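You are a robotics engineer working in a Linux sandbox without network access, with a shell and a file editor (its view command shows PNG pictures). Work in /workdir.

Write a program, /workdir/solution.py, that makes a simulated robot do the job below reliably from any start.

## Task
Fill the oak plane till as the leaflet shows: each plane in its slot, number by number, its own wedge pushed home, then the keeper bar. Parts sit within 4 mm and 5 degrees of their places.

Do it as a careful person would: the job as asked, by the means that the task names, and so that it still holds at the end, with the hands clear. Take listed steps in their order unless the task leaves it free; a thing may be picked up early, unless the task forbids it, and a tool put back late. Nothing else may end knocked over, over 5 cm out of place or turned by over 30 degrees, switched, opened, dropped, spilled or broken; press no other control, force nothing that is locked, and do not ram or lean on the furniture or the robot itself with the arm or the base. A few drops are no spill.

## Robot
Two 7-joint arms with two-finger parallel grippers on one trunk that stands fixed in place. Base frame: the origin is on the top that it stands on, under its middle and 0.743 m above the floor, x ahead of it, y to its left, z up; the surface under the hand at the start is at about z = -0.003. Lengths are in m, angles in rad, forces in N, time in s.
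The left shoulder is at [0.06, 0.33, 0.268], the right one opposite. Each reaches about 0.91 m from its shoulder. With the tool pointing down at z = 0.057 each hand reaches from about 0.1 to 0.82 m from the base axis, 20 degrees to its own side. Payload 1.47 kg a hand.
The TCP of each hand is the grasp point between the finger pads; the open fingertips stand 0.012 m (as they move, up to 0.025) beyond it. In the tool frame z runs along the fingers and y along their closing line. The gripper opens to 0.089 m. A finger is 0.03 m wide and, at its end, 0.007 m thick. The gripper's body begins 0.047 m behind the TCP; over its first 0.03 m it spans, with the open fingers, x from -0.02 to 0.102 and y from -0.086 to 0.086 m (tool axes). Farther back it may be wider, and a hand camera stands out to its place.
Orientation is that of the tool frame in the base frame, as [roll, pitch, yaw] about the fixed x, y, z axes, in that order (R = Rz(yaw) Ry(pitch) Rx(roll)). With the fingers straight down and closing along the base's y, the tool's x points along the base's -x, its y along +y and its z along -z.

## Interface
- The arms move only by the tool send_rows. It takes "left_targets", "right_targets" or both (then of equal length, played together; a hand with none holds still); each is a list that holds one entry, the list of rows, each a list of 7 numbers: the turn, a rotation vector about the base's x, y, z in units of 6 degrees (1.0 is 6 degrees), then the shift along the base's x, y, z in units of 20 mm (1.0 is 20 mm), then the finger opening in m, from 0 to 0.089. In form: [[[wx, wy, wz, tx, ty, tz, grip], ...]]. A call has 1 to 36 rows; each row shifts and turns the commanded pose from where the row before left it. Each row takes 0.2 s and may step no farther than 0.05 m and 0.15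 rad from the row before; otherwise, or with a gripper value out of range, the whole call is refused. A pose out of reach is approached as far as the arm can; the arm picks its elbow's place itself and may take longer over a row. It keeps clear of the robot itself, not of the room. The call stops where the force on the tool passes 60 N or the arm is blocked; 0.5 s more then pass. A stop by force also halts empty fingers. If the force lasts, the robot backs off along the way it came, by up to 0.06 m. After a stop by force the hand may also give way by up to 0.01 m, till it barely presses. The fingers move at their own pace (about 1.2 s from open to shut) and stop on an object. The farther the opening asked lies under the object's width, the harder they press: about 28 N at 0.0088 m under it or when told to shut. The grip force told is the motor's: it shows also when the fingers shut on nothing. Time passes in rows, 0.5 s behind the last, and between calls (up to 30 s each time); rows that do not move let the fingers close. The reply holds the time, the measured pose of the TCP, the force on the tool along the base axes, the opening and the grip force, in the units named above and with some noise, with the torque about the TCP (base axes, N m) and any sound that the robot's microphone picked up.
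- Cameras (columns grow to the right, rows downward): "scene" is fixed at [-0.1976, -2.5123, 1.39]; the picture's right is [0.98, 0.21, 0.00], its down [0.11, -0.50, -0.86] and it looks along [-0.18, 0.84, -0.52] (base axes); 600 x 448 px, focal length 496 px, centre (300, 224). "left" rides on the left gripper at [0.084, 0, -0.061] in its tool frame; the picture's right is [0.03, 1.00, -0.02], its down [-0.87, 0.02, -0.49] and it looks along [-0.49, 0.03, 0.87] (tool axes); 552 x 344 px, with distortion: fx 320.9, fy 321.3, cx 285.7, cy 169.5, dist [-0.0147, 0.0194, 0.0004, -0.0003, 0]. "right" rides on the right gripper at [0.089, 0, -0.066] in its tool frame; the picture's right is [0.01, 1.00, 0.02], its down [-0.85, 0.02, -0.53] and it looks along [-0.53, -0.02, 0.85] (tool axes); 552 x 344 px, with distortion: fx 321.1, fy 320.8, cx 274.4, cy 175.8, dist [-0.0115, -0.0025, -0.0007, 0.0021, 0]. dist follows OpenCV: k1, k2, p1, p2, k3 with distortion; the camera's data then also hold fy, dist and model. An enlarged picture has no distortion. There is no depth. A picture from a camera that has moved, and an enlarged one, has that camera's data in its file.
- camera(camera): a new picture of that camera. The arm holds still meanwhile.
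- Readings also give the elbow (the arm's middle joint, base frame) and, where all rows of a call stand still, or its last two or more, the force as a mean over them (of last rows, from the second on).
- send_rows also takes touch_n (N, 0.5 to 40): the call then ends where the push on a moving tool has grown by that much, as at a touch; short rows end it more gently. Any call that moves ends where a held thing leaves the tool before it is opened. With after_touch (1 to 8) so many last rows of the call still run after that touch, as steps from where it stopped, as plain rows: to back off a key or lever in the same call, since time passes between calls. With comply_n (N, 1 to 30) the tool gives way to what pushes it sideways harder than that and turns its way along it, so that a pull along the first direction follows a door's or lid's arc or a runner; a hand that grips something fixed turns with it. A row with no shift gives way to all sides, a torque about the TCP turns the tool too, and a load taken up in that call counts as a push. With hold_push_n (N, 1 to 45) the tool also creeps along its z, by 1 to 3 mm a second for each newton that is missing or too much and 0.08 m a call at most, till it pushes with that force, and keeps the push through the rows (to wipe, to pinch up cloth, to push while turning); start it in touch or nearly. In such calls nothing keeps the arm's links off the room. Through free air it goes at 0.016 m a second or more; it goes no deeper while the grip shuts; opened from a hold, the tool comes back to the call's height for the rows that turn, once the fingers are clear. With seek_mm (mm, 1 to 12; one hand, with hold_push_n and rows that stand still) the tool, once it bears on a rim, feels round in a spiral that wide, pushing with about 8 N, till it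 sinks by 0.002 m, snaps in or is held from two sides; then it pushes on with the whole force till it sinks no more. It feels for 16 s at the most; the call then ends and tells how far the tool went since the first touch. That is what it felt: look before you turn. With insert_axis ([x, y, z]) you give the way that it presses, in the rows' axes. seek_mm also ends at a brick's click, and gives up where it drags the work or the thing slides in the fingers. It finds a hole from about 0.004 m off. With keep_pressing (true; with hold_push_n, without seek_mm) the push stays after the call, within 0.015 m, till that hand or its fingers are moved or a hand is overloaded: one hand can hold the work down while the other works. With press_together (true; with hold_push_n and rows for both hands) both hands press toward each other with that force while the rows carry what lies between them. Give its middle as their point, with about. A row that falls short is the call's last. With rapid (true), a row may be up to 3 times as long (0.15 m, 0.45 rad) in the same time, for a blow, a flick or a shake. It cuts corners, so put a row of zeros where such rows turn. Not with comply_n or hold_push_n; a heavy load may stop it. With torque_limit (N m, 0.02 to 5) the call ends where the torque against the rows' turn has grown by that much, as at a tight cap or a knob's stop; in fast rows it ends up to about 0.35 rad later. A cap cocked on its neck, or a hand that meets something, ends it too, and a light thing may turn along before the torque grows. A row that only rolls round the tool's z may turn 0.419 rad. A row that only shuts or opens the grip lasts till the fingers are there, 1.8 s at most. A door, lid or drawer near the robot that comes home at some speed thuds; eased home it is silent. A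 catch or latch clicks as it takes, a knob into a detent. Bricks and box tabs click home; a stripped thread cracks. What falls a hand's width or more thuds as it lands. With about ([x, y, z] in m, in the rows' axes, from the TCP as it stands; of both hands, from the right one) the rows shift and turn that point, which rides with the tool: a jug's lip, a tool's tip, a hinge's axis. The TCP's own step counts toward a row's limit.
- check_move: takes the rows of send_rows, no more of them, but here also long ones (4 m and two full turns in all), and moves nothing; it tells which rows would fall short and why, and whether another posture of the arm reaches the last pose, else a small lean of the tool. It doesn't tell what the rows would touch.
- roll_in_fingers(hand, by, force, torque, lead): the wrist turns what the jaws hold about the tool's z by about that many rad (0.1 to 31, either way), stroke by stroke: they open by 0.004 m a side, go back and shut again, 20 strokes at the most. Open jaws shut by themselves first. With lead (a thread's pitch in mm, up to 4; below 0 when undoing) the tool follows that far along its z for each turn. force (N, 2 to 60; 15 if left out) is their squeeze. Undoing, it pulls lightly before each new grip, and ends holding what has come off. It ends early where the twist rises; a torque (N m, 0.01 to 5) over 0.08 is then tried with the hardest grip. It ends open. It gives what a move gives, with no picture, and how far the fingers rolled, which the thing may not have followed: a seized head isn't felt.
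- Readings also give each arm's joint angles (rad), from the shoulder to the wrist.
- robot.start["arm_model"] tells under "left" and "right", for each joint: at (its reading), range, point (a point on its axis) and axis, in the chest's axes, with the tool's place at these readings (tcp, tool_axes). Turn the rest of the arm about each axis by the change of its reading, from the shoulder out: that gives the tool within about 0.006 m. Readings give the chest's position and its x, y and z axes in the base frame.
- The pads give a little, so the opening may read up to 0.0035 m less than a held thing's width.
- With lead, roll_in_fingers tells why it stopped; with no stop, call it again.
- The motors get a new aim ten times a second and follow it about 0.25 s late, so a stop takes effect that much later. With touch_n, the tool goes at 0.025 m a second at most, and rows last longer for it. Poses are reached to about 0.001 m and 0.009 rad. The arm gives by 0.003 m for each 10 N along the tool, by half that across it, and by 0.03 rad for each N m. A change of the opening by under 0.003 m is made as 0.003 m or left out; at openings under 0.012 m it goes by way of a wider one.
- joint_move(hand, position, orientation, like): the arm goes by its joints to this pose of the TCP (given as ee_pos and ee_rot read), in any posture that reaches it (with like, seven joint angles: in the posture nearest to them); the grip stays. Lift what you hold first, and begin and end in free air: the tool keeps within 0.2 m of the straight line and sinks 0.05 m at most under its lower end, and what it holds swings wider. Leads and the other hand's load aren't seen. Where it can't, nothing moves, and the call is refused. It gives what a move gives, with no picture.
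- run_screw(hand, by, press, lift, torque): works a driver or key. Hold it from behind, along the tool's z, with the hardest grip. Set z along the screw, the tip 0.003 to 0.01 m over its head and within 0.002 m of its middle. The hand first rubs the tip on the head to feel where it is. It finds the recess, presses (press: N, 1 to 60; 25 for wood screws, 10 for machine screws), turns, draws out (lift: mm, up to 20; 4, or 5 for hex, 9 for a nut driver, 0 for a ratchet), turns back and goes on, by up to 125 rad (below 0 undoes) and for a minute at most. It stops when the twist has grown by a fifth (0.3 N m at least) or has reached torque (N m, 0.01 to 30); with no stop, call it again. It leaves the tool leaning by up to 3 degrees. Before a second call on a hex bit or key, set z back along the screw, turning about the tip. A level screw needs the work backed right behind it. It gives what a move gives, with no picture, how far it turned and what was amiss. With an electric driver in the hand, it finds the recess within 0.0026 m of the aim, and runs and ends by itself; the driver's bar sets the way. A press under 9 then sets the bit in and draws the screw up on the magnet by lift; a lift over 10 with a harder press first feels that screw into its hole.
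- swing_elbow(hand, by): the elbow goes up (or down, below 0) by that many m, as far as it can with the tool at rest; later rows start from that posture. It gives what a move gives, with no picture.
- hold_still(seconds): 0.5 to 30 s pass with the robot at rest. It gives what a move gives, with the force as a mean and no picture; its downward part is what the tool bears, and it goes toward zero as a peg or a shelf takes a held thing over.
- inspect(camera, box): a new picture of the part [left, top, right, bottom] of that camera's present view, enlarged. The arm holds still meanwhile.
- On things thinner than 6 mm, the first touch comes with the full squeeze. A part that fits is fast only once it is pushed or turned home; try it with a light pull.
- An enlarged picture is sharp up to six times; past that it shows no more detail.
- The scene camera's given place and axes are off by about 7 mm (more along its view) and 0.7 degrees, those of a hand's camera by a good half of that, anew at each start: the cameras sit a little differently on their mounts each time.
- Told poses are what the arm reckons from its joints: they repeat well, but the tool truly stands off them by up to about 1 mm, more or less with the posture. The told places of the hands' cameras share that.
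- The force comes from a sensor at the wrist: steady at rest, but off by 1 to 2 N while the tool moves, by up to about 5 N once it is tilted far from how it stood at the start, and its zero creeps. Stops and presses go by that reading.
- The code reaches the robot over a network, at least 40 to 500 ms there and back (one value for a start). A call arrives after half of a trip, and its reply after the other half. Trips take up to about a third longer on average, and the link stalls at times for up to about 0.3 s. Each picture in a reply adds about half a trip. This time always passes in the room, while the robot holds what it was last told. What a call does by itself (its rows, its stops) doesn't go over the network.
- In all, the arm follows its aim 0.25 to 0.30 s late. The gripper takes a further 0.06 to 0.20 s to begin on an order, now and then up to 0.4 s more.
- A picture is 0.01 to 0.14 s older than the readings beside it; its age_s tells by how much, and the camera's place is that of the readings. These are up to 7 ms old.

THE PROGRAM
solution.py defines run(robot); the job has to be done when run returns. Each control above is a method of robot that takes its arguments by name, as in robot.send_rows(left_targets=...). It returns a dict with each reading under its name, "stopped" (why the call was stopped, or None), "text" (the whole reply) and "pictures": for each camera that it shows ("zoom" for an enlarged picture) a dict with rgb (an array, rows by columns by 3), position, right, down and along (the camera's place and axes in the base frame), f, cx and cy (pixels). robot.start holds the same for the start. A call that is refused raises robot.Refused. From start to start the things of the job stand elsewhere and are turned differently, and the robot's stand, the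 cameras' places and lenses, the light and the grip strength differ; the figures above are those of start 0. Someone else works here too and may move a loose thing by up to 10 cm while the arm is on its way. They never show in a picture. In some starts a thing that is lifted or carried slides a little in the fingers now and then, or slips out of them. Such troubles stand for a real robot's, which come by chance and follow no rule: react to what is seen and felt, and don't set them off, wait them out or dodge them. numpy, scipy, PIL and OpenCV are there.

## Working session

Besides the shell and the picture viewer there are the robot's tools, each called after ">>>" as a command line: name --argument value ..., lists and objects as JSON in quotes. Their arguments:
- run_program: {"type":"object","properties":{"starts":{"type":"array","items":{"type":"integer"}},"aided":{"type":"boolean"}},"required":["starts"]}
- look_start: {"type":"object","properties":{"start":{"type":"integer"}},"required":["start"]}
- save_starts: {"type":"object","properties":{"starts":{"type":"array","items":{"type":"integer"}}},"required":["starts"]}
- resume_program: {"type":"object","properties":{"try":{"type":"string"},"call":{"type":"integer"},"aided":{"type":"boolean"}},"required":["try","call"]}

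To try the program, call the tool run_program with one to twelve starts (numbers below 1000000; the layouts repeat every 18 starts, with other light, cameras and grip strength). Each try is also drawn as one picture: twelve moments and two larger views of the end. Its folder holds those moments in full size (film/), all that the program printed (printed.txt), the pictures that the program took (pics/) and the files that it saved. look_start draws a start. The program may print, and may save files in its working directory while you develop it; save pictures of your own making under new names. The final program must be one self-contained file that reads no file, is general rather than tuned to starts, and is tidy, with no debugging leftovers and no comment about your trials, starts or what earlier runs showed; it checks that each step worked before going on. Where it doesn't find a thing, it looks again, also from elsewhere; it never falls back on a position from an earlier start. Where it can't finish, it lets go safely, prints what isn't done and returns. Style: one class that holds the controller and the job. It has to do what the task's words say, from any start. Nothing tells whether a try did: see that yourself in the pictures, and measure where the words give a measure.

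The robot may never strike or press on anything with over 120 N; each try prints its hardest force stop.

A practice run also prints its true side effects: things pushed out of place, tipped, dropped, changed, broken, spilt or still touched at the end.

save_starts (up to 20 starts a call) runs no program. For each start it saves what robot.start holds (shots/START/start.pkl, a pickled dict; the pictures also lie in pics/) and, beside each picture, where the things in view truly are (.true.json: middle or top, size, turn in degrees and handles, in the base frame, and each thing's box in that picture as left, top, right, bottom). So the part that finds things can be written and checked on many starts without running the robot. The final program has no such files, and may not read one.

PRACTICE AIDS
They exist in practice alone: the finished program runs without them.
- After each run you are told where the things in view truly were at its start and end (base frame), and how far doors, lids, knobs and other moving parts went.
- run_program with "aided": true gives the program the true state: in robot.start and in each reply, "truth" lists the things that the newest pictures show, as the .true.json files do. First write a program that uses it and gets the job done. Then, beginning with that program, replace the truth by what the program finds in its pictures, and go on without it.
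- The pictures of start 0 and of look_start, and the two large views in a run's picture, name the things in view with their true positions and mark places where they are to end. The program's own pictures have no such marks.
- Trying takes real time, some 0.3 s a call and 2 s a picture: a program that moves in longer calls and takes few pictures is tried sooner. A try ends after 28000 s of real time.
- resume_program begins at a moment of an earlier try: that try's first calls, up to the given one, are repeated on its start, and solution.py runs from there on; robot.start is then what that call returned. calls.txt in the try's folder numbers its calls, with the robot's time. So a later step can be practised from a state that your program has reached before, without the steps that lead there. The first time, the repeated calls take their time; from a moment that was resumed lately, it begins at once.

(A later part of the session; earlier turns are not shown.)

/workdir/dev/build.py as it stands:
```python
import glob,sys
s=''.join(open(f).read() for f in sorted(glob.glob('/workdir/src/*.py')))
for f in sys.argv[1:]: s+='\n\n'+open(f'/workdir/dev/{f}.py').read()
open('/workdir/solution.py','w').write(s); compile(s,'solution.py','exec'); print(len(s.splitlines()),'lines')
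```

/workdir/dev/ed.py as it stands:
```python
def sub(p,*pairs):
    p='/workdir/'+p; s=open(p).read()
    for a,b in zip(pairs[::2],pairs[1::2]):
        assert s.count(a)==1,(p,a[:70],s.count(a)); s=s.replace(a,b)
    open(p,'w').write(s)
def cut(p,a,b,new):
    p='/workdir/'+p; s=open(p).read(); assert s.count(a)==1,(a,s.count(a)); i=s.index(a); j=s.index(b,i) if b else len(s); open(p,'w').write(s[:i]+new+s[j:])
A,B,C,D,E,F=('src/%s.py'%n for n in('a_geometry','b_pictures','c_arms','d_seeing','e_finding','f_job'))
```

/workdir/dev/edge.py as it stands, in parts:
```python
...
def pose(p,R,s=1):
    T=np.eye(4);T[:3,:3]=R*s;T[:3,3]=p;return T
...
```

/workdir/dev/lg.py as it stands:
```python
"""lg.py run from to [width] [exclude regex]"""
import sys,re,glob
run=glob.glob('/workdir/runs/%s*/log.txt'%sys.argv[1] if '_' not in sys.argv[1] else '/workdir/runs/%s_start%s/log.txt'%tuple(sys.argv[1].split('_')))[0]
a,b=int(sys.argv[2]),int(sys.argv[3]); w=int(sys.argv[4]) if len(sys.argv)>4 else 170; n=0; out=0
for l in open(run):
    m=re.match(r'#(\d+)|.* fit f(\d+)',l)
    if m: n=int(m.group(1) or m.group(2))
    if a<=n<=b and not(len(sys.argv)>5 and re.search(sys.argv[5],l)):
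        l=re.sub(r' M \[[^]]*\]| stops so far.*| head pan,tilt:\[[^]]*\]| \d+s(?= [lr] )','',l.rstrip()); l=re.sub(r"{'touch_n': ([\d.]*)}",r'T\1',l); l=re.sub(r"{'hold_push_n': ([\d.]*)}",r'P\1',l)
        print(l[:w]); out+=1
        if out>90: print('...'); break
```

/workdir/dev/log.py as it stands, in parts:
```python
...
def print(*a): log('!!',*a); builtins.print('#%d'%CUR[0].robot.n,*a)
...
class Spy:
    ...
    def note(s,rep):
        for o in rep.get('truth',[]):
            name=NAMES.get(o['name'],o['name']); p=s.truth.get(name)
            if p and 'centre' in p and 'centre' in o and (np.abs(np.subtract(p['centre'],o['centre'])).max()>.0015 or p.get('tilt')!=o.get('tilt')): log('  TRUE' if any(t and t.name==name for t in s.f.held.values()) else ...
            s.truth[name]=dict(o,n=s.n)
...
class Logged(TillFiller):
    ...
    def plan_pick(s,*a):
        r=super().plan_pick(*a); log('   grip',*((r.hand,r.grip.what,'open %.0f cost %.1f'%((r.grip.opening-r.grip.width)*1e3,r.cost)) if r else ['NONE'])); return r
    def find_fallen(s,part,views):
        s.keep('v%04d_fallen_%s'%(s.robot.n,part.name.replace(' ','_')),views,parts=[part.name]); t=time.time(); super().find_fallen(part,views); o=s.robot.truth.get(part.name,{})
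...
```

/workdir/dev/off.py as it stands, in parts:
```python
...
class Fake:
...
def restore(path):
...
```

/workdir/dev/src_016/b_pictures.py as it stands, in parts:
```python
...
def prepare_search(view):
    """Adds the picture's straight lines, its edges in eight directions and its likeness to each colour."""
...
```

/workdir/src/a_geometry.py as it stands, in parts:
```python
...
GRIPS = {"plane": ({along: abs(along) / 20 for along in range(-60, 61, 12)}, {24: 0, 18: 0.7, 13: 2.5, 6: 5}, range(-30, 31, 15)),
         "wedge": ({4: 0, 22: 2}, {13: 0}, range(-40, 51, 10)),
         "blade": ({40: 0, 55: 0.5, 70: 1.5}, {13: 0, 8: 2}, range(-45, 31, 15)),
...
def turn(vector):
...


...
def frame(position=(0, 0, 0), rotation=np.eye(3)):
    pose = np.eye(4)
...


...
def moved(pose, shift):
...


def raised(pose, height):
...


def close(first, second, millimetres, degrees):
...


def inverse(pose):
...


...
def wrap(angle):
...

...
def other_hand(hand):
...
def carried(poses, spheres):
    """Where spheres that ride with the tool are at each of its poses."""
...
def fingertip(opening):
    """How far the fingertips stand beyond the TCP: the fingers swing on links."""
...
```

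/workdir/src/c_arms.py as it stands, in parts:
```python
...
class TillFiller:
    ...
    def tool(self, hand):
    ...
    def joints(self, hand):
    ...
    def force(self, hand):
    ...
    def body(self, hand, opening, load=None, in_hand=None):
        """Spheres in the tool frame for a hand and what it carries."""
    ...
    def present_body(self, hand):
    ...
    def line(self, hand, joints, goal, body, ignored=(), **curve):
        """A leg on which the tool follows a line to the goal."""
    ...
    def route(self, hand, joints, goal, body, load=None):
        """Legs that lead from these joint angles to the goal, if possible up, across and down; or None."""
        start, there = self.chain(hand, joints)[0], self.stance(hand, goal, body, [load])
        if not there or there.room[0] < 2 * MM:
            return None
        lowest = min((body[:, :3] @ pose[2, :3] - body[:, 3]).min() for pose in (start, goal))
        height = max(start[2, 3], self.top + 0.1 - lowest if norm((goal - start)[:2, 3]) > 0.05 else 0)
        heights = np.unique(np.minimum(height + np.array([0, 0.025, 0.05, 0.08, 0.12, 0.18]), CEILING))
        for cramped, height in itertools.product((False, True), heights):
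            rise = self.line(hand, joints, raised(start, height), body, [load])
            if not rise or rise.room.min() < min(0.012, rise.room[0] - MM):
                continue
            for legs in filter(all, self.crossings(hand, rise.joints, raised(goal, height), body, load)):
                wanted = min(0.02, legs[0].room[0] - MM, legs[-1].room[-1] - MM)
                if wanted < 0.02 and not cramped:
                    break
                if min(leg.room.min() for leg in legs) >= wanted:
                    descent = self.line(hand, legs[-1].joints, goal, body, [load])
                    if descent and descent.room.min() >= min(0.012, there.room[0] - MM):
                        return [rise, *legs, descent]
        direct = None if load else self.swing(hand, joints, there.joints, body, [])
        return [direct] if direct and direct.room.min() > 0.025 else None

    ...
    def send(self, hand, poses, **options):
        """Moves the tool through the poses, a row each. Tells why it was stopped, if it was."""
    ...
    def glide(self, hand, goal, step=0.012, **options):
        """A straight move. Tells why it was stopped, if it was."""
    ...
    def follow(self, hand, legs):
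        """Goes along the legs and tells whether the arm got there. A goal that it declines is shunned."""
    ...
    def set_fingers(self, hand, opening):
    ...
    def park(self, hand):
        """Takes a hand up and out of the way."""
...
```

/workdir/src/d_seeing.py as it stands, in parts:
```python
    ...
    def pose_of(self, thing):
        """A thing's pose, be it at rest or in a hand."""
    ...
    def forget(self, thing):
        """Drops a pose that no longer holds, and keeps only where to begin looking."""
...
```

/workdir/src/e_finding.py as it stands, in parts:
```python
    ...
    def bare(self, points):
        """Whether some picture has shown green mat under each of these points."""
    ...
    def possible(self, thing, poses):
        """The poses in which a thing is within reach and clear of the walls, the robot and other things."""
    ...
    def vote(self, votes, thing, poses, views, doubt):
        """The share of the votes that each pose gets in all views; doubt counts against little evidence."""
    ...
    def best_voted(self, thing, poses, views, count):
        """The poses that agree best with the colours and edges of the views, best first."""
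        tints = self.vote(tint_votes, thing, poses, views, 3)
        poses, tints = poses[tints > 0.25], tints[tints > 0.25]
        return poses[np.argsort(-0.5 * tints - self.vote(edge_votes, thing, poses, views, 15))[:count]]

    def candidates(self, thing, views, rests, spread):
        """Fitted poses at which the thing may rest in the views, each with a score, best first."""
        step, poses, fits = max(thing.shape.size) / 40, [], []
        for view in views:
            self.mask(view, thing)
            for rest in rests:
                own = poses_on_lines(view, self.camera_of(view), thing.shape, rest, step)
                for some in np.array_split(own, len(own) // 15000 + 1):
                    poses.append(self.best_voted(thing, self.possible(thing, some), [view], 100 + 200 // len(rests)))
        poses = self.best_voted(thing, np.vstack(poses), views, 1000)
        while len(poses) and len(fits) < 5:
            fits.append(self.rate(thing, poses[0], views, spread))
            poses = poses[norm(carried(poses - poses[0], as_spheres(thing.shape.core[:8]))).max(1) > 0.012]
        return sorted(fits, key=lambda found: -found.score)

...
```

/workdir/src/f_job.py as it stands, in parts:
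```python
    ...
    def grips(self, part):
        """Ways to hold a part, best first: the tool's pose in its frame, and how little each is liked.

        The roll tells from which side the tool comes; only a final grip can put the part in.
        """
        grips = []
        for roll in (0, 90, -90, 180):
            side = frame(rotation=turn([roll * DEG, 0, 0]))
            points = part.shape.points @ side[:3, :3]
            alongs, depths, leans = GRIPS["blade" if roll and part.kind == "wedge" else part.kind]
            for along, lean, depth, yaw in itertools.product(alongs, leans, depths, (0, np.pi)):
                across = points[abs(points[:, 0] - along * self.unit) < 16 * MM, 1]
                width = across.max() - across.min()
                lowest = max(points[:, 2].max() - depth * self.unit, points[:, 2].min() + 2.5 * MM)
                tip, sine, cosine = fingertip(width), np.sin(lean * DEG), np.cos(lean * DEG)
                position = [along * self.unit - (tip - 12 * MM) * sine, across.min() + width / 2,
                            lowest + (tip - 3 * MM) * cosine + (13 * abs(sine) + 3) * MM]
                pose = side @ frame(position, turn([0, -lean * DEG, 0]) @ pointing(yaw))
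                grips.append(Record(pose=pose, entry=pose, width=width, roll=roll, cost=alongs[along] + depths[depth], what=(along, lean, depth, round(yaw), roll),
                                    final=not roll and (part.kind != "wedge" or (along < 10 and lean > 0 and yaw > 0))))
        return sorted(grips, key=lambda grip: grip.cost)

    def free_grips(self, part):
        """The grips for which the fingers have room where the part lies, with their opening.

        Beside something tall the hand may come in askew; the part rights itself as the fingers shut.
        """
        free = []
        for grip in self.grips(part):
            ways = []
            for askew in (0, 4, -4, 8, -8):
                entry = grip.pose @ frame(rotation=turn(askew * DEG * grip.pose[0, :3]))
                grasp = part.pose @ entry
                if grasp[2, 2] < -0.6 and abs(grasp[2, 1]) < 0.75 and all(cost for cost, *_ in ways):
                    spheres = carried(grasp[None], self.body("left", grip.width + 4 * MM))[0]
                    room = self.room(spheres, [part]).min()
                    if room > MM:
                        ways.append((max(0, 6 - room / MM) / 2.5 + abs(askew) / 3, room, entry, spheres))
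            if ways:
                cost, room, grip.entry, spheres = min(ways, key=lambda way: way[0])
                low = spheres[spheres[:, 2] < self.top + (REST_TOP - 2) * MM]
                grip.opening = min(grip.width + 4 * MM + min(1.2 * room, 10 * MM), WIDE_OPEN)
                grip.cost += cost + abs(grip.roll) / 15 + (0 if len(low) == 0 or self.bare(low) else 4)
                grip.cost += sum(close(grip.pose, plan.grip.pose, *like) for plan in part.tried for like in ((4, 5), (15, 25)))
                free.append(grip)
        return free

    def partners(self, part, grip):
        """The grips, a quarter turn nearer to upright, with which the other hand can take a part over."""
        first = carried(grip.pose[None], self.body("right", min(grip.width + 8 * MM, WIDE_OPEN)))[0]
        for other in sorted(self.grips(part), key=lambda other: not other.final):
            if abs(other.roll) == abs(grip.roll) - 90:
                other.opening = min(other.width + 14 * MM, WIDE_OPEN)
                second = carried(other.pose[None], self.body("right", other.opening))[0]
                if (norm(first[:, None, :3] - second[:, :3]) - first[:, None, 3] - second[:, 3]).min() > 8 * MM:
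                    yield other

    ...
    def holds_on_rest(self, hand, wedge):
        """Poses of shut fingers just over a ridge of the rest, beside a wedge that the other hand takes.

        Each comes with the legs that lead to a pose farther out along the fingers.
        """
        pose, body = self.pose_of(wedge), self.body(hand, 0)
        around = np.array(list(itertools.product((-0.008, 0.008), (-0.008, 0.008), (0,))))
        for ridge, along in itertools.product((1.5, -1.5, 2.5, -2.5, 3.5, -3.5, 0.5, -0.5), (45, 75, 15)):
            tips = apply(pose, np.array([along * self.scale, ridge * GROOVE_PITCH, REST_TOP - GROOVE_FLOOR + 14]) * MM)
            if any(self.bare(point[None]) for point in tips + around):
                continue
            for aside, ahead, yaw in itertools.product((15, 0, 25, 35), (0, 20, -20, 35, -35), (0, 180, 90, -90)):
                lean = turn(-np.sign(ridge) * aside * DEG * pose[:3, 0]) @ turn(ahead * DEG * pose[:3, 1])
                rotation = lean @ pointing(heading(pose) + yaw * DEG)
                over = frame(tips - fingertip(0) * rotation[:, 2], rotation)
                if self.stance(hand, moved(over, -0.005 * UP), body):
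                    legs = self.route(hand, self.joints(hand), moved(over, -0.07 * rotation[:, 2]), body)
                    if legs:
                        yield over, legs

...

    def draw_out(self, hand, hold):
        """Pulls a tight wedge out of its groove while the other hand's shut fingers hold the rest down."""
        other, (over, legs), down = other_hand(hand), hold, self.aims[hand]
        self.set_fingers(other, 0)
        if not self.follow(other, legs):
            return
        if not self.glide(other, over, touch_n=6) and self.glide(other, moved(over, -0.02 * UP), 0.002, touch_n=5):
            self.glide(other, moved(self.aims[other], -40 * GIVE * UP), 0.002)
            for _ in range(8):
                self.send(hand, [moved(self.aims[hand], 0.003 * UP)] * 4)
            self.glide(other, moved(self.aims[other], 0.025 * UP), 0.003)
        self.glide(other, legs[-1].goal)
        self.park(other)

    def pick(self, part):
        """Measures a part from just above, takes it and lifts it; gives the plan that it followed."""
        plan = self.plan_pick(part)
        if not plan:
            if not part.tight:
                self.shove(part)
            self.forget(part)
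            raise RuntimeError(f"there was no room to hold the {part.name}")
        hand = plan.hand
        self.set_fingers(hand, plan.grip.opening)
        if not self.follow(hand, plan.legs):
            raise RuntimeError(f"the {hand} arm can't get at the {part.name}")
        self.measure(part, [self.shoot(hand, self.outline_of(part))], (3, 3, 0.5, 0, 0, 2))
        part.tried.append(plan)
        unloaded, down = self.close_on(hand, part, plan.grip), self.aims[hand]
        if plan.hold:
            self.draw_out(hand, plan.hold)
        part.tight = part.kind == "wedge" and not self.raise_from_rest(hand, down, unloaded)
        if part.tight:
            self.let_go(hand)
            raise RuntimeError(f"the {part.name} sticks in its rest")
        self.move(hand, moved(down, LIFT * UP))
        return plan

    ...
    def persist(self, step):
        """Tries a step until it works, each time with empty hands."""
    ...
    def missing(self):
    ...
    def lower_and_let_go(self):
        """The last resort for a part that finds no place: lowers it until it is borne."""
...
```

```bash
cd /workdir/dev; cat > e42.py <<'EOF'
from ed import *
sub(A,'"wedge": ({4: 0, 22: 2}, {13: 0}','"wedge": ({4: 0, 22: 2, 38: 4}, {13: 0}')
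sub(F,"""            for _ in range(8):
                self.send(hand, [moved(self.aims[hand], 0.003 * UP)] * 4)
""","""            self.glide(hand, out, 0.002)
            for _ in range(40):
                if not close(self.tool(hand), out, 1.5, 2):
                    self.note(hand, self.robot.hold_still(seconds=15), out)
""","other, (over, legs), down = other_hand(hand), hold, self.aims[hand]","other, (over, legs), out = other_hand(hand), hold, moved(self.aims[hand], 0.014 * UP)",
'"""Pulls a tight wedge out of its groove while the other hand\'s shut fingers hold the rest down."""','"""Pulls steadily at a tight wedge until it gives, while the other hand\'s shut fingers hold the rest down."""',
"(45, 75, 15)","(38, 18, 58)",
"""        for grip in self.grips(part):
            ways = []
""","""        for grip in self.grips(part):
            if part.tight and grip.along < 30:
                continue
            ways = []
""","width=width, roll=roll,","width=width, along=along, roll=roll,")
EOF
python3 e42.py; cd ..; python3 dev/build.py log resume; echo "018_start13 301 2" > dev/resume.txt
```

```text
2054 lines
```

>>> resume_program --try "018_start13" --call 301 --aided true

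```text
start 13: the program ran to its end; ended at 970 s after 66 calls; force stops 0; side effects: tl wedge4 is still touched; picture: runs/037_start13/film.png
truly, at the start (base frame, m): black plane middle [0.366, 0.308, 0.03], turned 173.0 degrees; black wedge middle [0.305, -0.343, 0.014], turned -173.0 degrees; orange plane middle [0.283, 0.202, 0.03], turned 170.0 degrees; orange wedge middle [0.291, -0.221, 0.014], turned -173.0 degrees; cream plane middle [0.329, 0.5, 0.03], turned -132.0 degrees; cream wedge middle [0.42, -0.358, 0.005], turned 81.0 degrees; red plane middle [0.361, 0.379, 0.03], turned -173.0 degrees; red wedge middle [0.295, -0.262, 0.014], turned -173.0 degrees; brown plane middle [0.384, 0.255, 0.03], turned 173.0 degrees; brown wedge middle [0.3, -0.302, 0.014], turned -173.0 degrees; keeper bar middle [0.402, -0.525, 0.001], turned -164.0 degrees; leaflet middle [0.612, -0.004, 0.126], turned -97.0 degrees; oak plane till middle [0.335, -0.014, 0.053], turned -95.0 degrees
truly, at the end (base frame, m): black plane middle [0.349, 0.102, 0.052], turned 175.0 degrees; black wedge middle [0.336, 0.103, 0.093], turned 175.0 degrees; orange plane middle [0.345, 0.055, 0.052], turned 175.0 degrees; orange wedge middle [0.333, 0.057, 0.093], turned 175.0 degrees; cream plane middle [0.34, 0.002, 0.052], turned 175.0 degrees; cream wedge middle [0.327, 0.003, 0.094], turned 175.0 degrees; red plane middle [0.336, -0.055, 0.052], turned 175.0 degrees; red wedge middle [0.323, -0.054, 0.093], turned 175.0 degrees; brown plane middle [0.33, -0.119, 0.052], turned 176.0 degrees; brown wedge middle [0.301, -0.302, 0.053], turned -173.0 degrees; keeper bar middle [0.402, -0.525, 0.001], turned -164.0 degrees; wedge rest middle [0.296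, -0.296, 0.0], turned -83.0 degrees; oak plane till middle [0.335, -0.014, 0.053], turned -95.0 degrees; leaflet middle [0.612, -0.004, 0.126], turned -97.0 degrees
#314 Trouble: the brown wedge sticks in its rest.
#333 Trouble: the brown wedge sticks in its rest.
#367 Trouble: there is no place to set the brown wedge down.
#367 Trouble: there is no place to set the brown wedge down.
#367 Trouble: there is no place to set the brown wedge down.
#367 Trouble: there is no place to set the brown wedge down.
#367 Trouble: there is no place to set the brown wedge down.
#367 Trouble: there is no place to set the brown wedge down.
missing ['brown wedge'] calls 367
```

```bash
cd /workdir; ls -l --time-style=full-iso runs/03[4-7]*/solution.py runs/03[4-7]*/film.png | awk '{print $7,$9}'; python3 dev/lg.py 037 314 400 170 "set_fingers|swing" | cut -c1-170 | grep -v "hold_still" ; grep -c hold_still runs/037*/log.txt
```

```text
00:00:00.000000000 runs/034_start5/film.png
05:50:50.642612653 runs/034_start5/solution.py
00:00:00.000000000 runs/035_start5/film.png
05:52:57.901868948 runs/035_start5/solution.py
00:00:00.000000000 runs/036_start13/film.png
05:59:56.377918264 runs/036_start13/solution.py
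00:00:00.000000000 runs/037_start13/film.png
06:23:50.112215867 runs/037_start13/solution.py
#314 r let_go<pick 5 [254.5 -308. 98.3] [-180. 9.9 6.7] F [0.4,0.0,0.0] g 22.3 0
!! Trouble: the brown wedge sticks in its rest.
== brown wedge 1 #314
 grip right (38,-10,13,3,0) open 14 cost 5.0
 fit f0317_brown_wedge pick share 0.81 of 33 change [0.1 -0. 0. 0. 0. 0. ] ERR [0.3 0.4 -0.4] -0.3
#318 r close_on<pick 8 [291.3 -303.7 78.2] [-180. 10. 6.7] F [0.4,-0.5,0.5] g 29.3 0
#319 r close_on<pick 4 T6 [290.7 -303.6 38.4] [-180. 10. 6.7] F [0.7,-0.4,0.1] g 29.3 0
#323 l draw_out<pick 6 T6 [245.5 -234.3 38.1] [-144.8 -35. -83.6] F [-0.2,-0.6,-0.5] g 0.0 21
#324 l draw_out<pick 11 T5 [245.5 -234. 33.2] [-144.8 -35. -83.6] F [0.2,-1.3,0.0] g 0.0 21 STOP row 6 : touch
#325 l draw_out<pick 6 [245.3 -234.2 32.7] [-144.2 -35.2 -83.7] F [-3.7,10.4,22.3] g 0.0 21
#326 r draw_out<pick 7 [290.5 -304.5 52.4] [179.5 9.8 5.9] F [3.2,-2.8,-11.8] g 15.6 28
 TRUE brown wedge [0.3,-0.304,0.027] -174.0 7 [0.014,0.04] by [-1. -2. 13.]
 MOVED wedge rest [0.298,-0.306,0.013] -84.0 8 [-0.007,0.033] by [0. -3. 13.]
#327 l draw_out<pick 9 [245.7 -233.5 45.8] [-144.8 -34.9 -83.6] F [-0.2,-1.2,-0.7] g 0.0 21
 TRUE brown wedge [0.301,-0.303,0.03] -172.0 8 [0.016,0.044] by [1. 1. 3.]
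 MOVED wedge rest [0.299,-0.305,0.016] -82.0 8 [-0.006,0.038] by [1. 1. 3.]
#328 l draw_out<pick 6 [201. -206.9 83.8] [-145.4 -35. -83.3] F [-0.5,-1.3,-0.5] g 0.0 21
#330 r raise_from_rest<pick 5 [291.9 -303.7 61.3] [-180. 10. 6.6] F [0.4,0.1,-1.9] g 15.1 28
 TRUE brown wedge [0.301,-0.303,0.036] -172.0 8 [0.022,0.049] by [0. 0. 6.]
 MOVED wedge rest [0.299,-0.305,0.022] -82.0 8 [0.0,0.044] by [0. 0. 6.]
#331 r raise_from_rest<pick 8 [291.1 -303.7 39.5] [-179.7 9.9 6.8] F [-0.9,-1.3,6.2] g 15.1 28
 TRUE brown wedge [0.301,-0.303,0.014] -173.0 0 [0.002,0.027] by [0. 0. -22.]
 MOVED wedge rest [0.298,-0.303,0.0] -83.0 0 [-0.007,0.008] by [-1. 2. -22.]
#333 r let_go<pick 5 [290.4 -303.9 96.6] [-179.7 9.9 6.8] F [0.4,-0.2,0.0] g 22.1 0
!! Trouble: the brown wedge sticks in its rest.
#335 l let_go<empty_hands 6 [270.5 428.6 540.3] [179.9 0. 79.9] F [-0.4,0.1,0.4] g 7.9 0
== brown wedge 2 #335
#336 r go<park 3 [290.2 -303.8 118.9] [-179.7 9.9 6.8] F [0.3,-0.5,0.2] g 22.1 0
 grip left (38,0,13,0,0) open 14 cost 4.0
 fit f0340_brown_wedge pick share 0.75 of 63 change [-1.8 0. -0.1 0. 0. 0.3] ERR [-2.2 -0.4 0.4] 0.1
#341 l close_on<pick 9 [288.6 -304.2 77.3] [179.5 0. -172.8] F [-0.1,-0.1,0.7] g 28.8 0
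#342 l close_on<pick 4 T6 [287.7 -304. 37. ] [179.5 0. -172.8] F [-0.3,-0.6,0.6] g 28.8 0
#346 r draw_out<pick 8 [303.2 -419.8 99.6] [179.8 35. -83.3] F [0.3,-1.5,-0.1] g 0.0 22
#347 r draw_out<pick 6 T6 [298. -380.4 42.1] [179.9 34.9 -83.3] F [0.5,-1.1,-0.3] g 0.0 22
#348 r draw_out<pick 10 T5 [299.2 -381.2 35.3] [179.8 34.9 -83.3] F [-0.3,-2.7,0.9] g 0.0 22 STOP row 6 : touch
#349 r draw_out<pick 6 [300.7 -384.9 32.4] [-179.9 34.8 -83.2] F [-3.7,-4.2,28.9] g 0.0 22
#350 l draw_out<pick 7 [287.5 -303.1 42.5] [179.3 0.5 -172.7] F [2.9,-7.9,-13.3] g 15.1 28
 TRUE brown wedge [0.301,-0.301,0.019] -173.0 3 [0.006,0.032] by [0. 1. 5.]
 MOVED wedge rest [0.298,-0.301,0.005] -83.0 3 [-0.007,0.017] by [0. 1. 5.]
 TRUE brown wedge [0.3,-0.301,0.021] -173.0 2 [0.008,0.034] by [0. 0. 0.]
 MOVED wedge rest [0.298,-0.301,0.004] -83.0 2 [-0.007,0.016] by [0. 0. -1.]
 TRUE brown wedge [0.3,-0.302,0.024] -173.0 3 [0.01,0.037] by [0. -1. 3.]
 MOVED wedge rest [0.298,-0.301,0.006] -83.0 3 [-0.007,0.019] by [0. 0. 2.]
 TRUE brown wedge [0.301,-0.302,0.028] -173.0 3 [0.013,0.043] by [1. 0. 4.]
 MOVED wedge rest [0.297,-0.301,0.0] -82.0 0 [-0.007,0.007] by [-1. 0. -6.]
#362 r draw_out<pick 9 [298.2 -380. 48. ] [179.9 34.9 -83.2] F [0.5,-0.9,-0.3] g 0.0 22
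 MOVED wedge rest [0.296,-0.296,0.0] -83.0 0 [-0.007,0.008] by [-1. 5. 0.]
#363 r draw_out<pick 6 [302.9 -420.5 98.7] [179.9 34.9 -83.3] F [0.3,-0.8,-0.8] g 0.0 22
#364 r go<park 3 [303.3 -420.9 119.6] [-179.5 34.9 -83. ] F [0.5,-0.7,-0.6] g 0.0 22
#366 l raise_from_rest<pick 5 [287.6 -303.7 57.2] [179.6 0.5 -172.8] F [-0.1,0.0,0.5] g 15.1 28
 TRUE brown wedge [0.301,-0.302,0.033] -173.0 3 [0.019,0.048] by [1. 0. 6.]
#367 l pick<fetch 2 [287.5 -304. 77.4] [179.6 0.5 -172.8] F [-0.1,0.0,0.2] g 15.1 27
 TRUE brown wedge [0.301,-0.302,0.054] -173.0 3 [0.039,0.068] by [0. 0. 21.]
!! Trouble: there is no place to set the brown wedge down.
!! Trouble: there is no place to set the brown wedge down.
!! Trouble: there is no place to set the brown wedge down.
!! Trouble: there is no place to set the brown wedge down.
!! Trouble: there is no place to set the brown wedge down.
!! Trouble: there is no place to set the brown wedge down.
11
```

```bash
cd /workdir; ls -l --time-style=full-iso runs/030*/solution.py runs/031*/solution.py runs/030*/log.txt runs/037*/log.txt| awk '{print $7,$9}'; python3 dev/lg.py 030_12 200 232 200 "set_fingers|swing" | cut -c1-200; for a in "030_5 108 116" "030_9 122 130" "030_14 118 126"; do python3 dev/lg.py $a 200 "swing" | cut -c1-200; done
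```

```text
04:45:30.000364541 runs/030_start11/log.txt
04:31:48.550670564 runs/030_start11/solution.py
05:04:50.822347429 runs/030_start12/log.txt
04:31:47.185288115 runs/030_start12/solution.py
04:45:04.422304067 runs/030_start14/log.txt
04:31:39.411546768 runs/030_start14/solution.py
04:45:03.896258927 runs/030_start16/log.txt
04:31:38.826401693 runs/030_start16/solution.py
04:59:18.302335275 runs/030_start5/log.txt
04:31:39.514905882 runs/030_start5/solution.py
04:48:55.372909400 runs/030_start9/log.txt
04:31:38.386580239 runs/030_start9/solution.py
05:09:33.833342272 runs/031_start5/solution.py
06:32:15.234539108 runs/037_start13/log.txt
 fit f0201_oak_till measure_place share 0.68 of 349 change [0.6 -1.1 0.2 0. 0. -0.1] ERR [-0.5 -1.6 -0.7] 0.2
 fit f0201_black_plane measure_place share 0.77 of 53 change [0.6 0.3 -0. 0. 0. -0. ] ERR [-0.9 -1.2 -0.5] 0.1
 reg l [-0.1 -0.1 -0. 0. -0. -0. ] 0.78 of 55
 fit f0201_black_wedge seat share 0.80 of 44 change [0.5 -0.1 0.9 0. 0.4 0. ] ERR [0.3 -1.9 0. ] -0.8
 off place [0.5 -0.1 0.9 0. 0.4 0. ]
== orange wedge 0 #201
 grip right (4,50,13,3,0) open 7 cost 2.3
#205 r pick<fetch 6 [285.2 -61.3 140.1] [-179.7 -50.1 -0.8] F [-0.4,1.2,0.2] g 16.7 0
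 fit f0206_orange_wedge pick share 0.89 of 37 change [0.4 -0.3 -0.2 0. 0. -0.6] ERR [0.4 -1.2 -0.1] 0.0
#207 r close_on<pick 9 [285.8 -61.7 80.2] [179.5 -50.1 -0.7] F [-0.7,1.2,0.2] g 16.7 0
#208 r close_on<pick 4 T6 [285.7 -61.4 39.8] [179.5 -50.1 -0.7] F [-0.6,1.0,0.1] g 16.7 0
 MOVED orange wedge [0.341,-0.062,0.015] 179.0 1 [0.003,0.027] by [0. -1. 0.]
#210 r raise_from_rest<pick 6 [285.7 -61.6 60. ] [-179.7 -50.1 -1.3] F [-0.5,0.9,-0.1] g 0.0 17 STOP row 5 : the held thing left the tool
 TRUE orange wedge [0.339,-0.057,0.017] 179.0 27 [0.004,0.029] by [-2. 5. 2.]
!! Trouble: the orange wedge slipped out of the right hand.
#212 r let_go<empty_hands 5 [285.3 -62. 120.2] [-179.7 -50.1 -1.3] F [-0.6,0.7,0.0] g 8.0 0
== orange wedge 1 #212
#213 r go<aim_camera 3 [285.5 -61.7 122.4] [-179.7 -50.1 -1.3] F [-0.7,1.0,0.3] g 8.0 0
#218 r go<aim_camera 3 [345.3 -161.1 196.1] [-179.9 -41.9 89.7] F [-0.7,0.9,0.3] g 88.7 0
 fit f0221_cream_wedge check_neighbours share 0.78 of 152 change [0.1 -0.2 0.2 0. 0. 0. ] ERR [0.2 -0.3 0.1] 0.1
 fit f0221_brown_wedge check_neighbours share 0.72 of 158 change [0.3 -0.2 0.2 0. 0. -0.1] ERR [0.5 -0.1 0.5] -0.2
 find orange wedge 0.72 0.65 0.63 0.62 0.54 -> 0.72 (0.58 of 139; 0.35) [290. -53.4 9.6 0. 0. -5.1] ERR [1.1 -0.7 4. ] -4.1
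 find orange wedge 0.92 0.91 0.68 0.68 0.65 -> 0.92 (0.79 of 143; 0.33) [289.3 -63. 7.8 -27.2 0.1 -1. ] ERR [0.7 -1.6 0.9] 0.0
 fallen 200s [339.6 -58.6 17.9 -27.2 0.1 -1. ] true [0.339,-0.057,0.017] 179.0 27 [0.004,0.029]
 grip NONE
!! Trouble: there was no room to hold the orange wedge.
== orange wedge 2 #222
#224 r go<aim_camera 5 [343.6 -17.8 218. ] [-179.9 -2. 90. ] F [-0.5,0.9,0.0] g 88.7 0
#227 r go<aim_camera 3 [343.1 -157.3 196.5] [-179.9 -42. 90.1] F [-1.0,0.8,0.3] g 88.7 0
 fit f0230_cream_wedge check_neighbours share 0.81 of 152 change [0. 0.1 0.1 0. 0. -0. ] ERR [0.2 -0.2 0.2] 0.0
 fit f0230_brown_wedge check_neighbours share 0.74 of 158 change [0. 0.1 0.1 0. 0. -0. ] ERR [0.5 -0. 0.7] -0.2
 find orange wedge 0.75 0.65 0.64 0.63 0.49 -> 0.75 (0.62 of 138; 0.33) [289.2 -53.8 3.7 0. 0. -4.9] ERR [0.3 -1.1 -1.9] -3.9
 find orange wedge 0.89 0.68 0.68 0.65 0.64 -> 0.89 (0.78 of 142; 0.32) [289.2 -62.9 7.4 -27.2 -0.1 -1. ] ERR [0.5 -1.5 0.6] -0.0
 fallen 198s [339.5 -58.6 17.6 -27.2 -0.1 -1. ] true [0.339,-0.057,0.017] 179.0 27 [0.004,0.029]
 grip NONE
!! Trouble: there was no room to hold the orange wedge.
== orange wedge 3 #231
 fit f0108_oak_till measure_place share 0.75 of 149 change [0.4 0.4 -0. 0. 0. -0.1] ERR [0. -0.7 -0.6] -0.3
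 reg r [0. -0.1 0.1 -0. -0. -0. ] 0.75 of 149
 fit f0108_cream_plane seat share 0.72 of 66 change [-0.2 -0.1 -10.7 0.1 0.2 -0. ] ERR [-1.4 -0.4 0.2] -0.3
 off place [-0.2 -0.1 0.6 0.1 0.2 -0. ]
== red plane 0 #108
 grip left (0,0,24,3,0) open 14 cost 0.4
#110 l set_fingers<pick 1 [324.2 23.2 159.9] [-179.6 -0.2 2.6] F [-0.1,0.1,0.2] g 52.0 0
 fit f0112_red_plane pick share 0.80 of 45 change [0.5 -0.2 -0. 0. 0. -0. ] ERR [-0.7 -0.6 0.5] -0.2
#113 l close_on<pick 8 [369.1 416.6 110.3] [-180. 0. 2.6] F [0.0,0.2,0.2] g 52.0 0
 MOVED red plane [0.365,0.361,0.035] -173.0 0 [-0.001,0.072] by [-5. -56. 0.]
#114 l close_on<pick 4 T6 [369.8 416.7 85.9] [179.9 0. 2.6] F [-0.4,-0.1,1.5] g 52.0 0 STOP row 4 : touch
#115 l close_on<pick 3 [368.7 416.5 110.6] [180. -0.2 3.1] F [0.1,0.1,0.5] g 52.0 0
!! Trouble: the fingers didn't get round the red plane.
== red plane 1 #115
 fit f0122_oak_till measure_place share 0.81 of 181 change [0.2 0.5 0. 0. 0. -0.1] ERR [-1.5 0.3 -0.6] -0.4
 reg r [0.1 0. -0.1 -0.1 -0. -0. ] 0.82 of 181
 fit f0122_red_plane seat share 0.79 of 62 change [-0.4 0. 0.1 0. 0.4 -0. ] ERR [-1.9 0.9 -0.2] 0.6
 off place [-0.4 0. 0.1 0. 0.4 -0. ]
== brown plane 0 #122
 grip left (0,0,24,3,0) open 14 cost 0.3
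#124 l set_fingers<pick 1 [331.1 -16.7 140.1] [179.7 0.1 179.3] F [-0.1,-0.1,0.0] g 53.2 0
 fit f0126_brown_plane pick share 0.81 of 57 change [-0.5 0.1 -0.2 0. 0. -0.1] ERR [-0.5 -0.2 0.7] -0.2
#127 l close_on<pick 8 [442.8 397.5 99.4] [179.9 0. 1.8] F [0.0,0.2,0.2] g 53.2 0
 MOVED brown plane [0.529,0.44,0.025] -179.0 0 [-0.008,0.059] by [86. 42. 0.]
#128 l close_on<pick 4 T6 [442.5 397.9 80.4] [180. 0. 1.9] F [-1.0,-0.2,1.9] g 53.2 0 STOP row 3 : touch
#129 l close_on<pick 2 [442.1 397.2 99.2] [179.9 0. 1.8] F [0.2,0.3,0.0] g 53.2 0
!! Trouble: the fingers didn't get round the brown plane.
== brown plane 1 #129
#118 l set_fingers<pick 1 [348.9 65.1 144.7] [-179.6 -0.3 6.3] F [-0.1,0.1,0.5] g 47.5 0
 fit f0120_red_plane pick share 0.80 of 39 change [-0.7 0.5 -0.1 0. 0. 0. ] ERR [-0.9 -0.2 0.1] 0.2
#121 l close_on<pick 9 [315.1 310.6 103.1] [-179.9 0.1 1.2] F [0.2,0.0,0.7] g 47.5 0
 MOVED red plane [0.31,0.247,0.029] -176.0 0 [-0.004,0.062] by [-6. -64. 0.]
#122 l close_on<pick 4 T6 [315.1 311. 63.7] [-179.9 0.1 1.2] F [0.1,0.0,0.7] g 47.5 0
#123 l set_fingers<close_on 1 [315.1 310.9 63.6] [-179.9 0.1 1.2] F [0.0,-0.1,0.6] g 0.0 22
#124 l set_fingers<close_on 1 [315.1 310.9 63.5] [-179.9 0.1 1.2] F [0.1,-0.2,0.7] g 47.5 0
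#125 l close_on<pick 4 [314.9 311. 103.5] [-179.9 0.1 1.2] F [0.0,-0.1,0.5] g 47.5 0
!! Trouble: the fingers didn't get round the red plane.
== red plane 1 #125
```

```bash
cd /workdir/dev; cat > e43.py <<'EOF'
from ed import *
cut(F,"    def draw_out(","    def pick(",'''    def draw_out(self, hand, hold, unloaded):
        """Pulls steadily at a tight wedge until it gives, while the other hand's shut fingers hold the rest down."""
        other, (over, legs), out = other_hand(hand), hold, moved(self.aims[hand], 0.014 * UP)
        self.set_fingers(other, 0)
        if not self.follow(other, legs):
            return
        if not self.glide(other, over, touch_n=6) and self.glide(other, moved(over, -0.02 * UP), 0.002, touch_n=5):
            self.glide(other, moved(self.aims[other], 25 * GIVE * (over[:3, 2] - UP)), 0.002, touch_n=36)
            self.glide(hand, out, 0.002)
            for _ in range(40):
                if (unloaded - self.force(hand))[2] > 1.5:
                    self.note(hand, self.robot.hold_still(seconds=15), out)
            self.glide(other, moved(self.aims[other], 0.015 * (UP - over[:3, 2])), 0.003)
        self.glide(other, legs[-1].goal)
        self.park(other)

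''')
sub(F,"self.draw_out(hand, plan.hold)","self.draw_out(hand, plan.hold, unloaded)")
sub(C,"""        for cramped, height in itertools.product((False, True), heights):
            rise = self.line(hand, joints, raised(start, height), body, [load])
""","""        for outward, cramped, height in itertools.product((0, 0.1), (False, True), heights):
            rise = self.line(hand, joints, moved(raised(start, height), [outward, 0, 0]), body, [load])
""")
cut(F,"    def free_grips(","    def partners(",'''    def entries(self, part, grip):
        """Ways for the fingers to come round a part for a grip, each with how little it is liked.

        Beside something tall, or if the part leans, they may come askew: it rights itself as they shut.
        """
        pivot = grip.pose @ frame([0, 0, fingertip(grip.width) - grip.depth / 2])
        slant = -wrap(np.arctan2(part.pose[2, 1], part.pose[2, 2]) + grip.roll * DEG) / DEG
        for askew in (0, 4, -4, 8, -8) + ((slant / 2, slant, 1.3 * slant) if 8 < abs(slant) < 40 else ()):
            entry = pivot @ frame(rotation=turn(askew * DEG * pivot[0, :3])) @ inverse(pivot) @ grip.pose
            grasp, span = part.pose @ entry, grip.width + max(4 * MM, grip.depth * abs(askew) * DEG)
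            if grasp[2, 2] < -0.6 and abs(grasp[2, 1]) < 0.75:
                spheres = carried(grasp[None], self.body("left", span))[0]
                room, low = self.room(spheres, [part]).min(), spheres[:, 2] < self.top + (REST_TOP - 2) * MM
                if room > MM:
                    cost = max(0, 6 - room / MM) / 2.5 + min(abs(askew) / 3, 3 + abs(askew) / 30)
                    yield Record(pose=entry, opening=min(span + min(1.2 * room, 10 * MM), WIDE_OPEN),
                                 cost=cost + (4 if low.any() and not self.bare(spheres[low]) else 0))
                    if not cost:
                        return

    def free_grips(self, part):
        """The grips for which the fingers have room where the part lies, with their entry and opening."""
        free = []
        for grip in self.grips(part):
            entry = min(self.entries(part, grip), key=lambda entry: entry.cost, default=None)
            if entry and (grip.along > 30 or not part.tight):
                tries = sum(close(grip.pose, plan.grip.pose, *like) for plan in part.tried for like in ((4, 5), (15, 25)))
                grip.entry, grip.opening, grip.cost = entry.pose, entry.opening, grip.cost + entry.cost + tries
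                free.append(grip)
        return free

''')
sub(F,"width=width, along=along, roll=roll,","width=width, along=along, depth=depth * self.unit, roll=roll,")
EOF
python3 e43.py; cat > t28.py <<'EOF'
from off import *
f,views,d,by=restore(sys.argv[1]); f.robot=Fake(f); f.robot.rep=dict(f.readings); f.aims=d['state']['aims']
part=by[d['parts'][0]]; views=[prepare_search(v) for v in views]; f.mat_views=views
import cProfile,pstats
t=time.time(); pr=cProfile.Profile(); pr.enable(); f.find_fallen(part,views); pr.disable(); print(time.time()-t)
pstats.Stats(pr).sort_stats('cumtime').print_stats(18)
t=time.time(); r=f.plan_pick(part); print(time.time()-t, r and (r.hand,r.grip.what,r.cost,r.grip.opening,Rotation.from_matrix((part.pose@r.grip.entry)[:3,:3]).as_euler('xyz',degrees=True)))
EOF
python3 t28.py ../runs/030_start12/v0221*.pkl | cut -c1-130 | grep -v '^$'
```

```text
163.63346815109253
         2229783 function calls (2229781 primitive calls) in 163.633 seconds
   Ordered by: cumulative time
   List reduced from 223 to 18 due to restriction <18>
   ncalls  tottime  percall  cumtime  percall filename:lineno(function)
        1    0.000    0.000  163.633  163.633 <string>:1232(find_fallen)
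        2    0.000    0.000  163.633   81.817 <string>:1217(find_lying)
        2    0.000    0.000  163.632   81.816 <string>:1204(best_find)
        2    0.063    0.031  163.630   81.815 <string>:1181(candidates)
     1563    4.735    0.003  143.138    0.092 <string>:1161(possible)
     1563   28.769    0.018  123.246    0.079 <string>:738(room)
   140716   66.181    0.000   66.181    0.000 {method 'reduce' of 'numpy.ufunc' objects}
    18756    8.561    0.000   38.575    0.002 <string>:356(clearance)
    23785    0.083    0.000   34.594    0.001 <string>:140(norm)
    57571    0.057    0.000   29.190    0.001 {method 'max' of 'numpy.ndarray' objects}
    24065   23.102    0.001   23.106    0.001 <string>:128(apply)
     1562    0.075    0.000   14.711    0.009 <string>:1175(best_voted)
     3164    0.035    0.000   14.608    0.005 <string>:1170(vote)
     3164    0.023    0.000   14.573    0.005 {built-in method builtins.sum}
     6356    0.417    0.000   14.550    0.002 <string>:1172(<genexpr>)
     1626    2.787    0.002   11.321    0.007 <string>:613(tint_votes)
0.521503210067749 ('right', (4, 40, 13, 3, 0), np.float64(7.753597635781376), np.float64(0.02075696431518213), array([-169.4 ,  -3
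```

```bash
cd /workdir/dev; cat > e44.py <<'EOF'
from ed import *
sub(E,'''        """The poses that agree best with the colours and edges of the views, best first."""
        tints = self.vote(tint_votes, thing, poses, views, 3)
        poses, tints = poses[tints > 0.25], tints[tints > 0.25]
        return poses[np.argsort(-0.5 * tints - self.vote(edge_votes, thing, poses, views, 15))[:count]]
''','''        """The possible poses that agree best with the colours and edges of the views, best first."""
        poses = self.possible(thing, poses[self.vote(tint_votes, thing, poses, views, 3) > 0.25])
        scores = 0.5 * self.vote(tint_votes, thing, poses, views, 3) + self.vote(edge_votes, thing, poses, views, 15)
        return poses[np.argsort(-scores)[:count]]
''',"self.best_voted(thing, self.possible(thing, some), [view]","self.best_voted(thing, some, [view]")
EOF
python3 e44.py; python3 t28.py ../runs/030_start12/v0221*.pkl | cut -c1-130 | grep -v '^$' | head -16; cd ..; for r in 016_1 016_3 017_7 018_11 018_17 030_12; do echo $r; python3 dev/lg.py $r 0 2000 150 | grep -B4 -A1 "left the tool" | grep -v "fit \|reg " | cut -c1-130| sed 's/\[[-0-9. ]*\] F.*g / g /' ; done | head -90
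```

```text
32.973220348358154
         2340827 function calls (2340825 primitive calls) in 32.973 seconds
   Ordered by: cumulative time
   List reduced from 223 to 18 due to restriction <18>
   ncalls  tottime  percall  cumtime  percall filename:lineno(function)
        1    0.000    0.000   32.973   32.973 <string>:1232(find_fallen)
        2    0.000    0.000   32.973   16.487 <string>:1217(find_lying)
        2    0.000    0.000   32.971   16.486 <string>:1204(best_find)
        2    0.023    0.012   32.970   16.485 <string>:1181(candidates)
     1562    0.075    0.000   27.758    0.018 <string>:1175(best_voted)
     4726    0.031    0.000   22.594    0.005 <string>:1170(vote)
     4726    0.024    0.000   22.563    0.005 {built-in method builtins.sum}
     9484    1.006    0.000   22.539    0.002 <string>:1172(<genexpr>)
     3192    4.596    0.001   19.155    0.006 <string>:613(tint_votes)
     6324    3.685    0.001   11.955    0.002 <string>:602(pixels_at)
     7971    8.207    0.001    8.207    0.001 <string>:393(project)
016_1
016_3
#70 l close_on<pick 5 [341. 226.7 123.7]  g 36.7 0
#71 l close_on<pick 4 T6 [340.8 226.6 83.5]  g 36.7 0
#72 l set_fingers<close_on 1 [340.6 226.7 83.4]  g 26.8 27
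#73 l pick<fetch 4 [340.9 226.7 123.6]  g left the tool
 TRUE orange plane [0.338,0.217,0.037] 179.0 5 [-0.001,0.074] by [-3. -10. 1.]
017_7
018_11
018_17
#71 l close_on<pick 4 T6 [254.7 496.5 62.4]  g 40.5 0
#72 l set_fingers<close_on 1 [254.6 496.4 62.3]  g 25.8 24
#73 l pick<fetch 4 [254.3 496. 102.9]  g 25.8 24
 TRUE orange plane [0.253,0.495,0.067] -140.0 0 [0.032,0.102] by [0. -1. 40.]
#74 l go<put_in 5 [253.9 496.1 212.9]  g left the tool heard
 TRUE orange plane [0.213,0.542,0.005] -127.0 90 [-0.009,0.018] by [-40. 47. -62.]
030_12
```

```bash
cd /workdir/dev; cat > stress.py <<'EOF'
def print(*a): log('!!',*a)
class Stress(Logged):
    def pick(s,part):
        plan=super().pick(part); hand=plan.hand
        if part.name in s.dropped or plan.hold: return plan
        s.dropped.add(part.name); r=s.rng
        for k in range(30):
            P=s.pose_of(part)@frame(part.shape.middle); a=r.uniform(0,6.3)
            Q=moved(P,[*(r.uniform(0,.04)*np.array([np.cos(a),np.sin(a)])),r.uniform(0,.06)])@frame(rotation=turn(r.uniform(-1,1,3)*[28,8,15]*DEG))
            goal=Q@inverse(P)@s.tool(hand); body=np.vstack([s.present_body(hand),s.body(hand,s.gap(hand)+.01)])
            leg=s.line(hand,s.joints(hand),goal,body,[part])
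            if leg and leg.room.min()>.001: break
        else: goal=s.aims[hand]
        s.glide(hand,goal); log('DROP',part.name); s.forget(part); s.held[hand]=None
        s.set_fingers(hand,s.gap(hand)+.01); s.set_fingers(hand,0)
        raise RuntimeError('dropped')
    def run(s):
        s.dropped=set(); s.rng=np.random.default_rng(int(abs(s.tool('left')[:3,3].sum()+s.mounts['left'][0,3])*1e6)+SEED); out=[]
        assert s.persist(s.survey)
        for _ in range(16):
            if not s.missing(): break
            part=s.missing()[0]; n=s.robot.n; s.last_attempt=0
            ok=s.persist(s.install_next); out.append('%s%s:%d+%d%s'%(part.colour[:3],part.kind[0],n,s.robot.n-n,' FAIL' if not ok else '' if s.last_attempt<2 else ' x%d'%s.last_attempt))
            if not ok:
                if any(s.held.values()): s.lower_and_let_go()
                s.parts=[p for p in s.parts if p is not part and not(part.kind=='plane' and p.colour==part.colour)]
        builtins.print(*out,sep=', ')
    def install(s,part,attempt): s.last_attempt=attempt; return super().install(part,attempt)
SEED=0
def run(robot):
    pickle.dump(robot.start,open('start.pkl','wb')); f=Stress(robot)
    try: f.run()
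    except Exception: log(traceback.format_exc()); raise
EOF
cd ..; python3 dev/build.py log stress
```

```text
2071 lines
```

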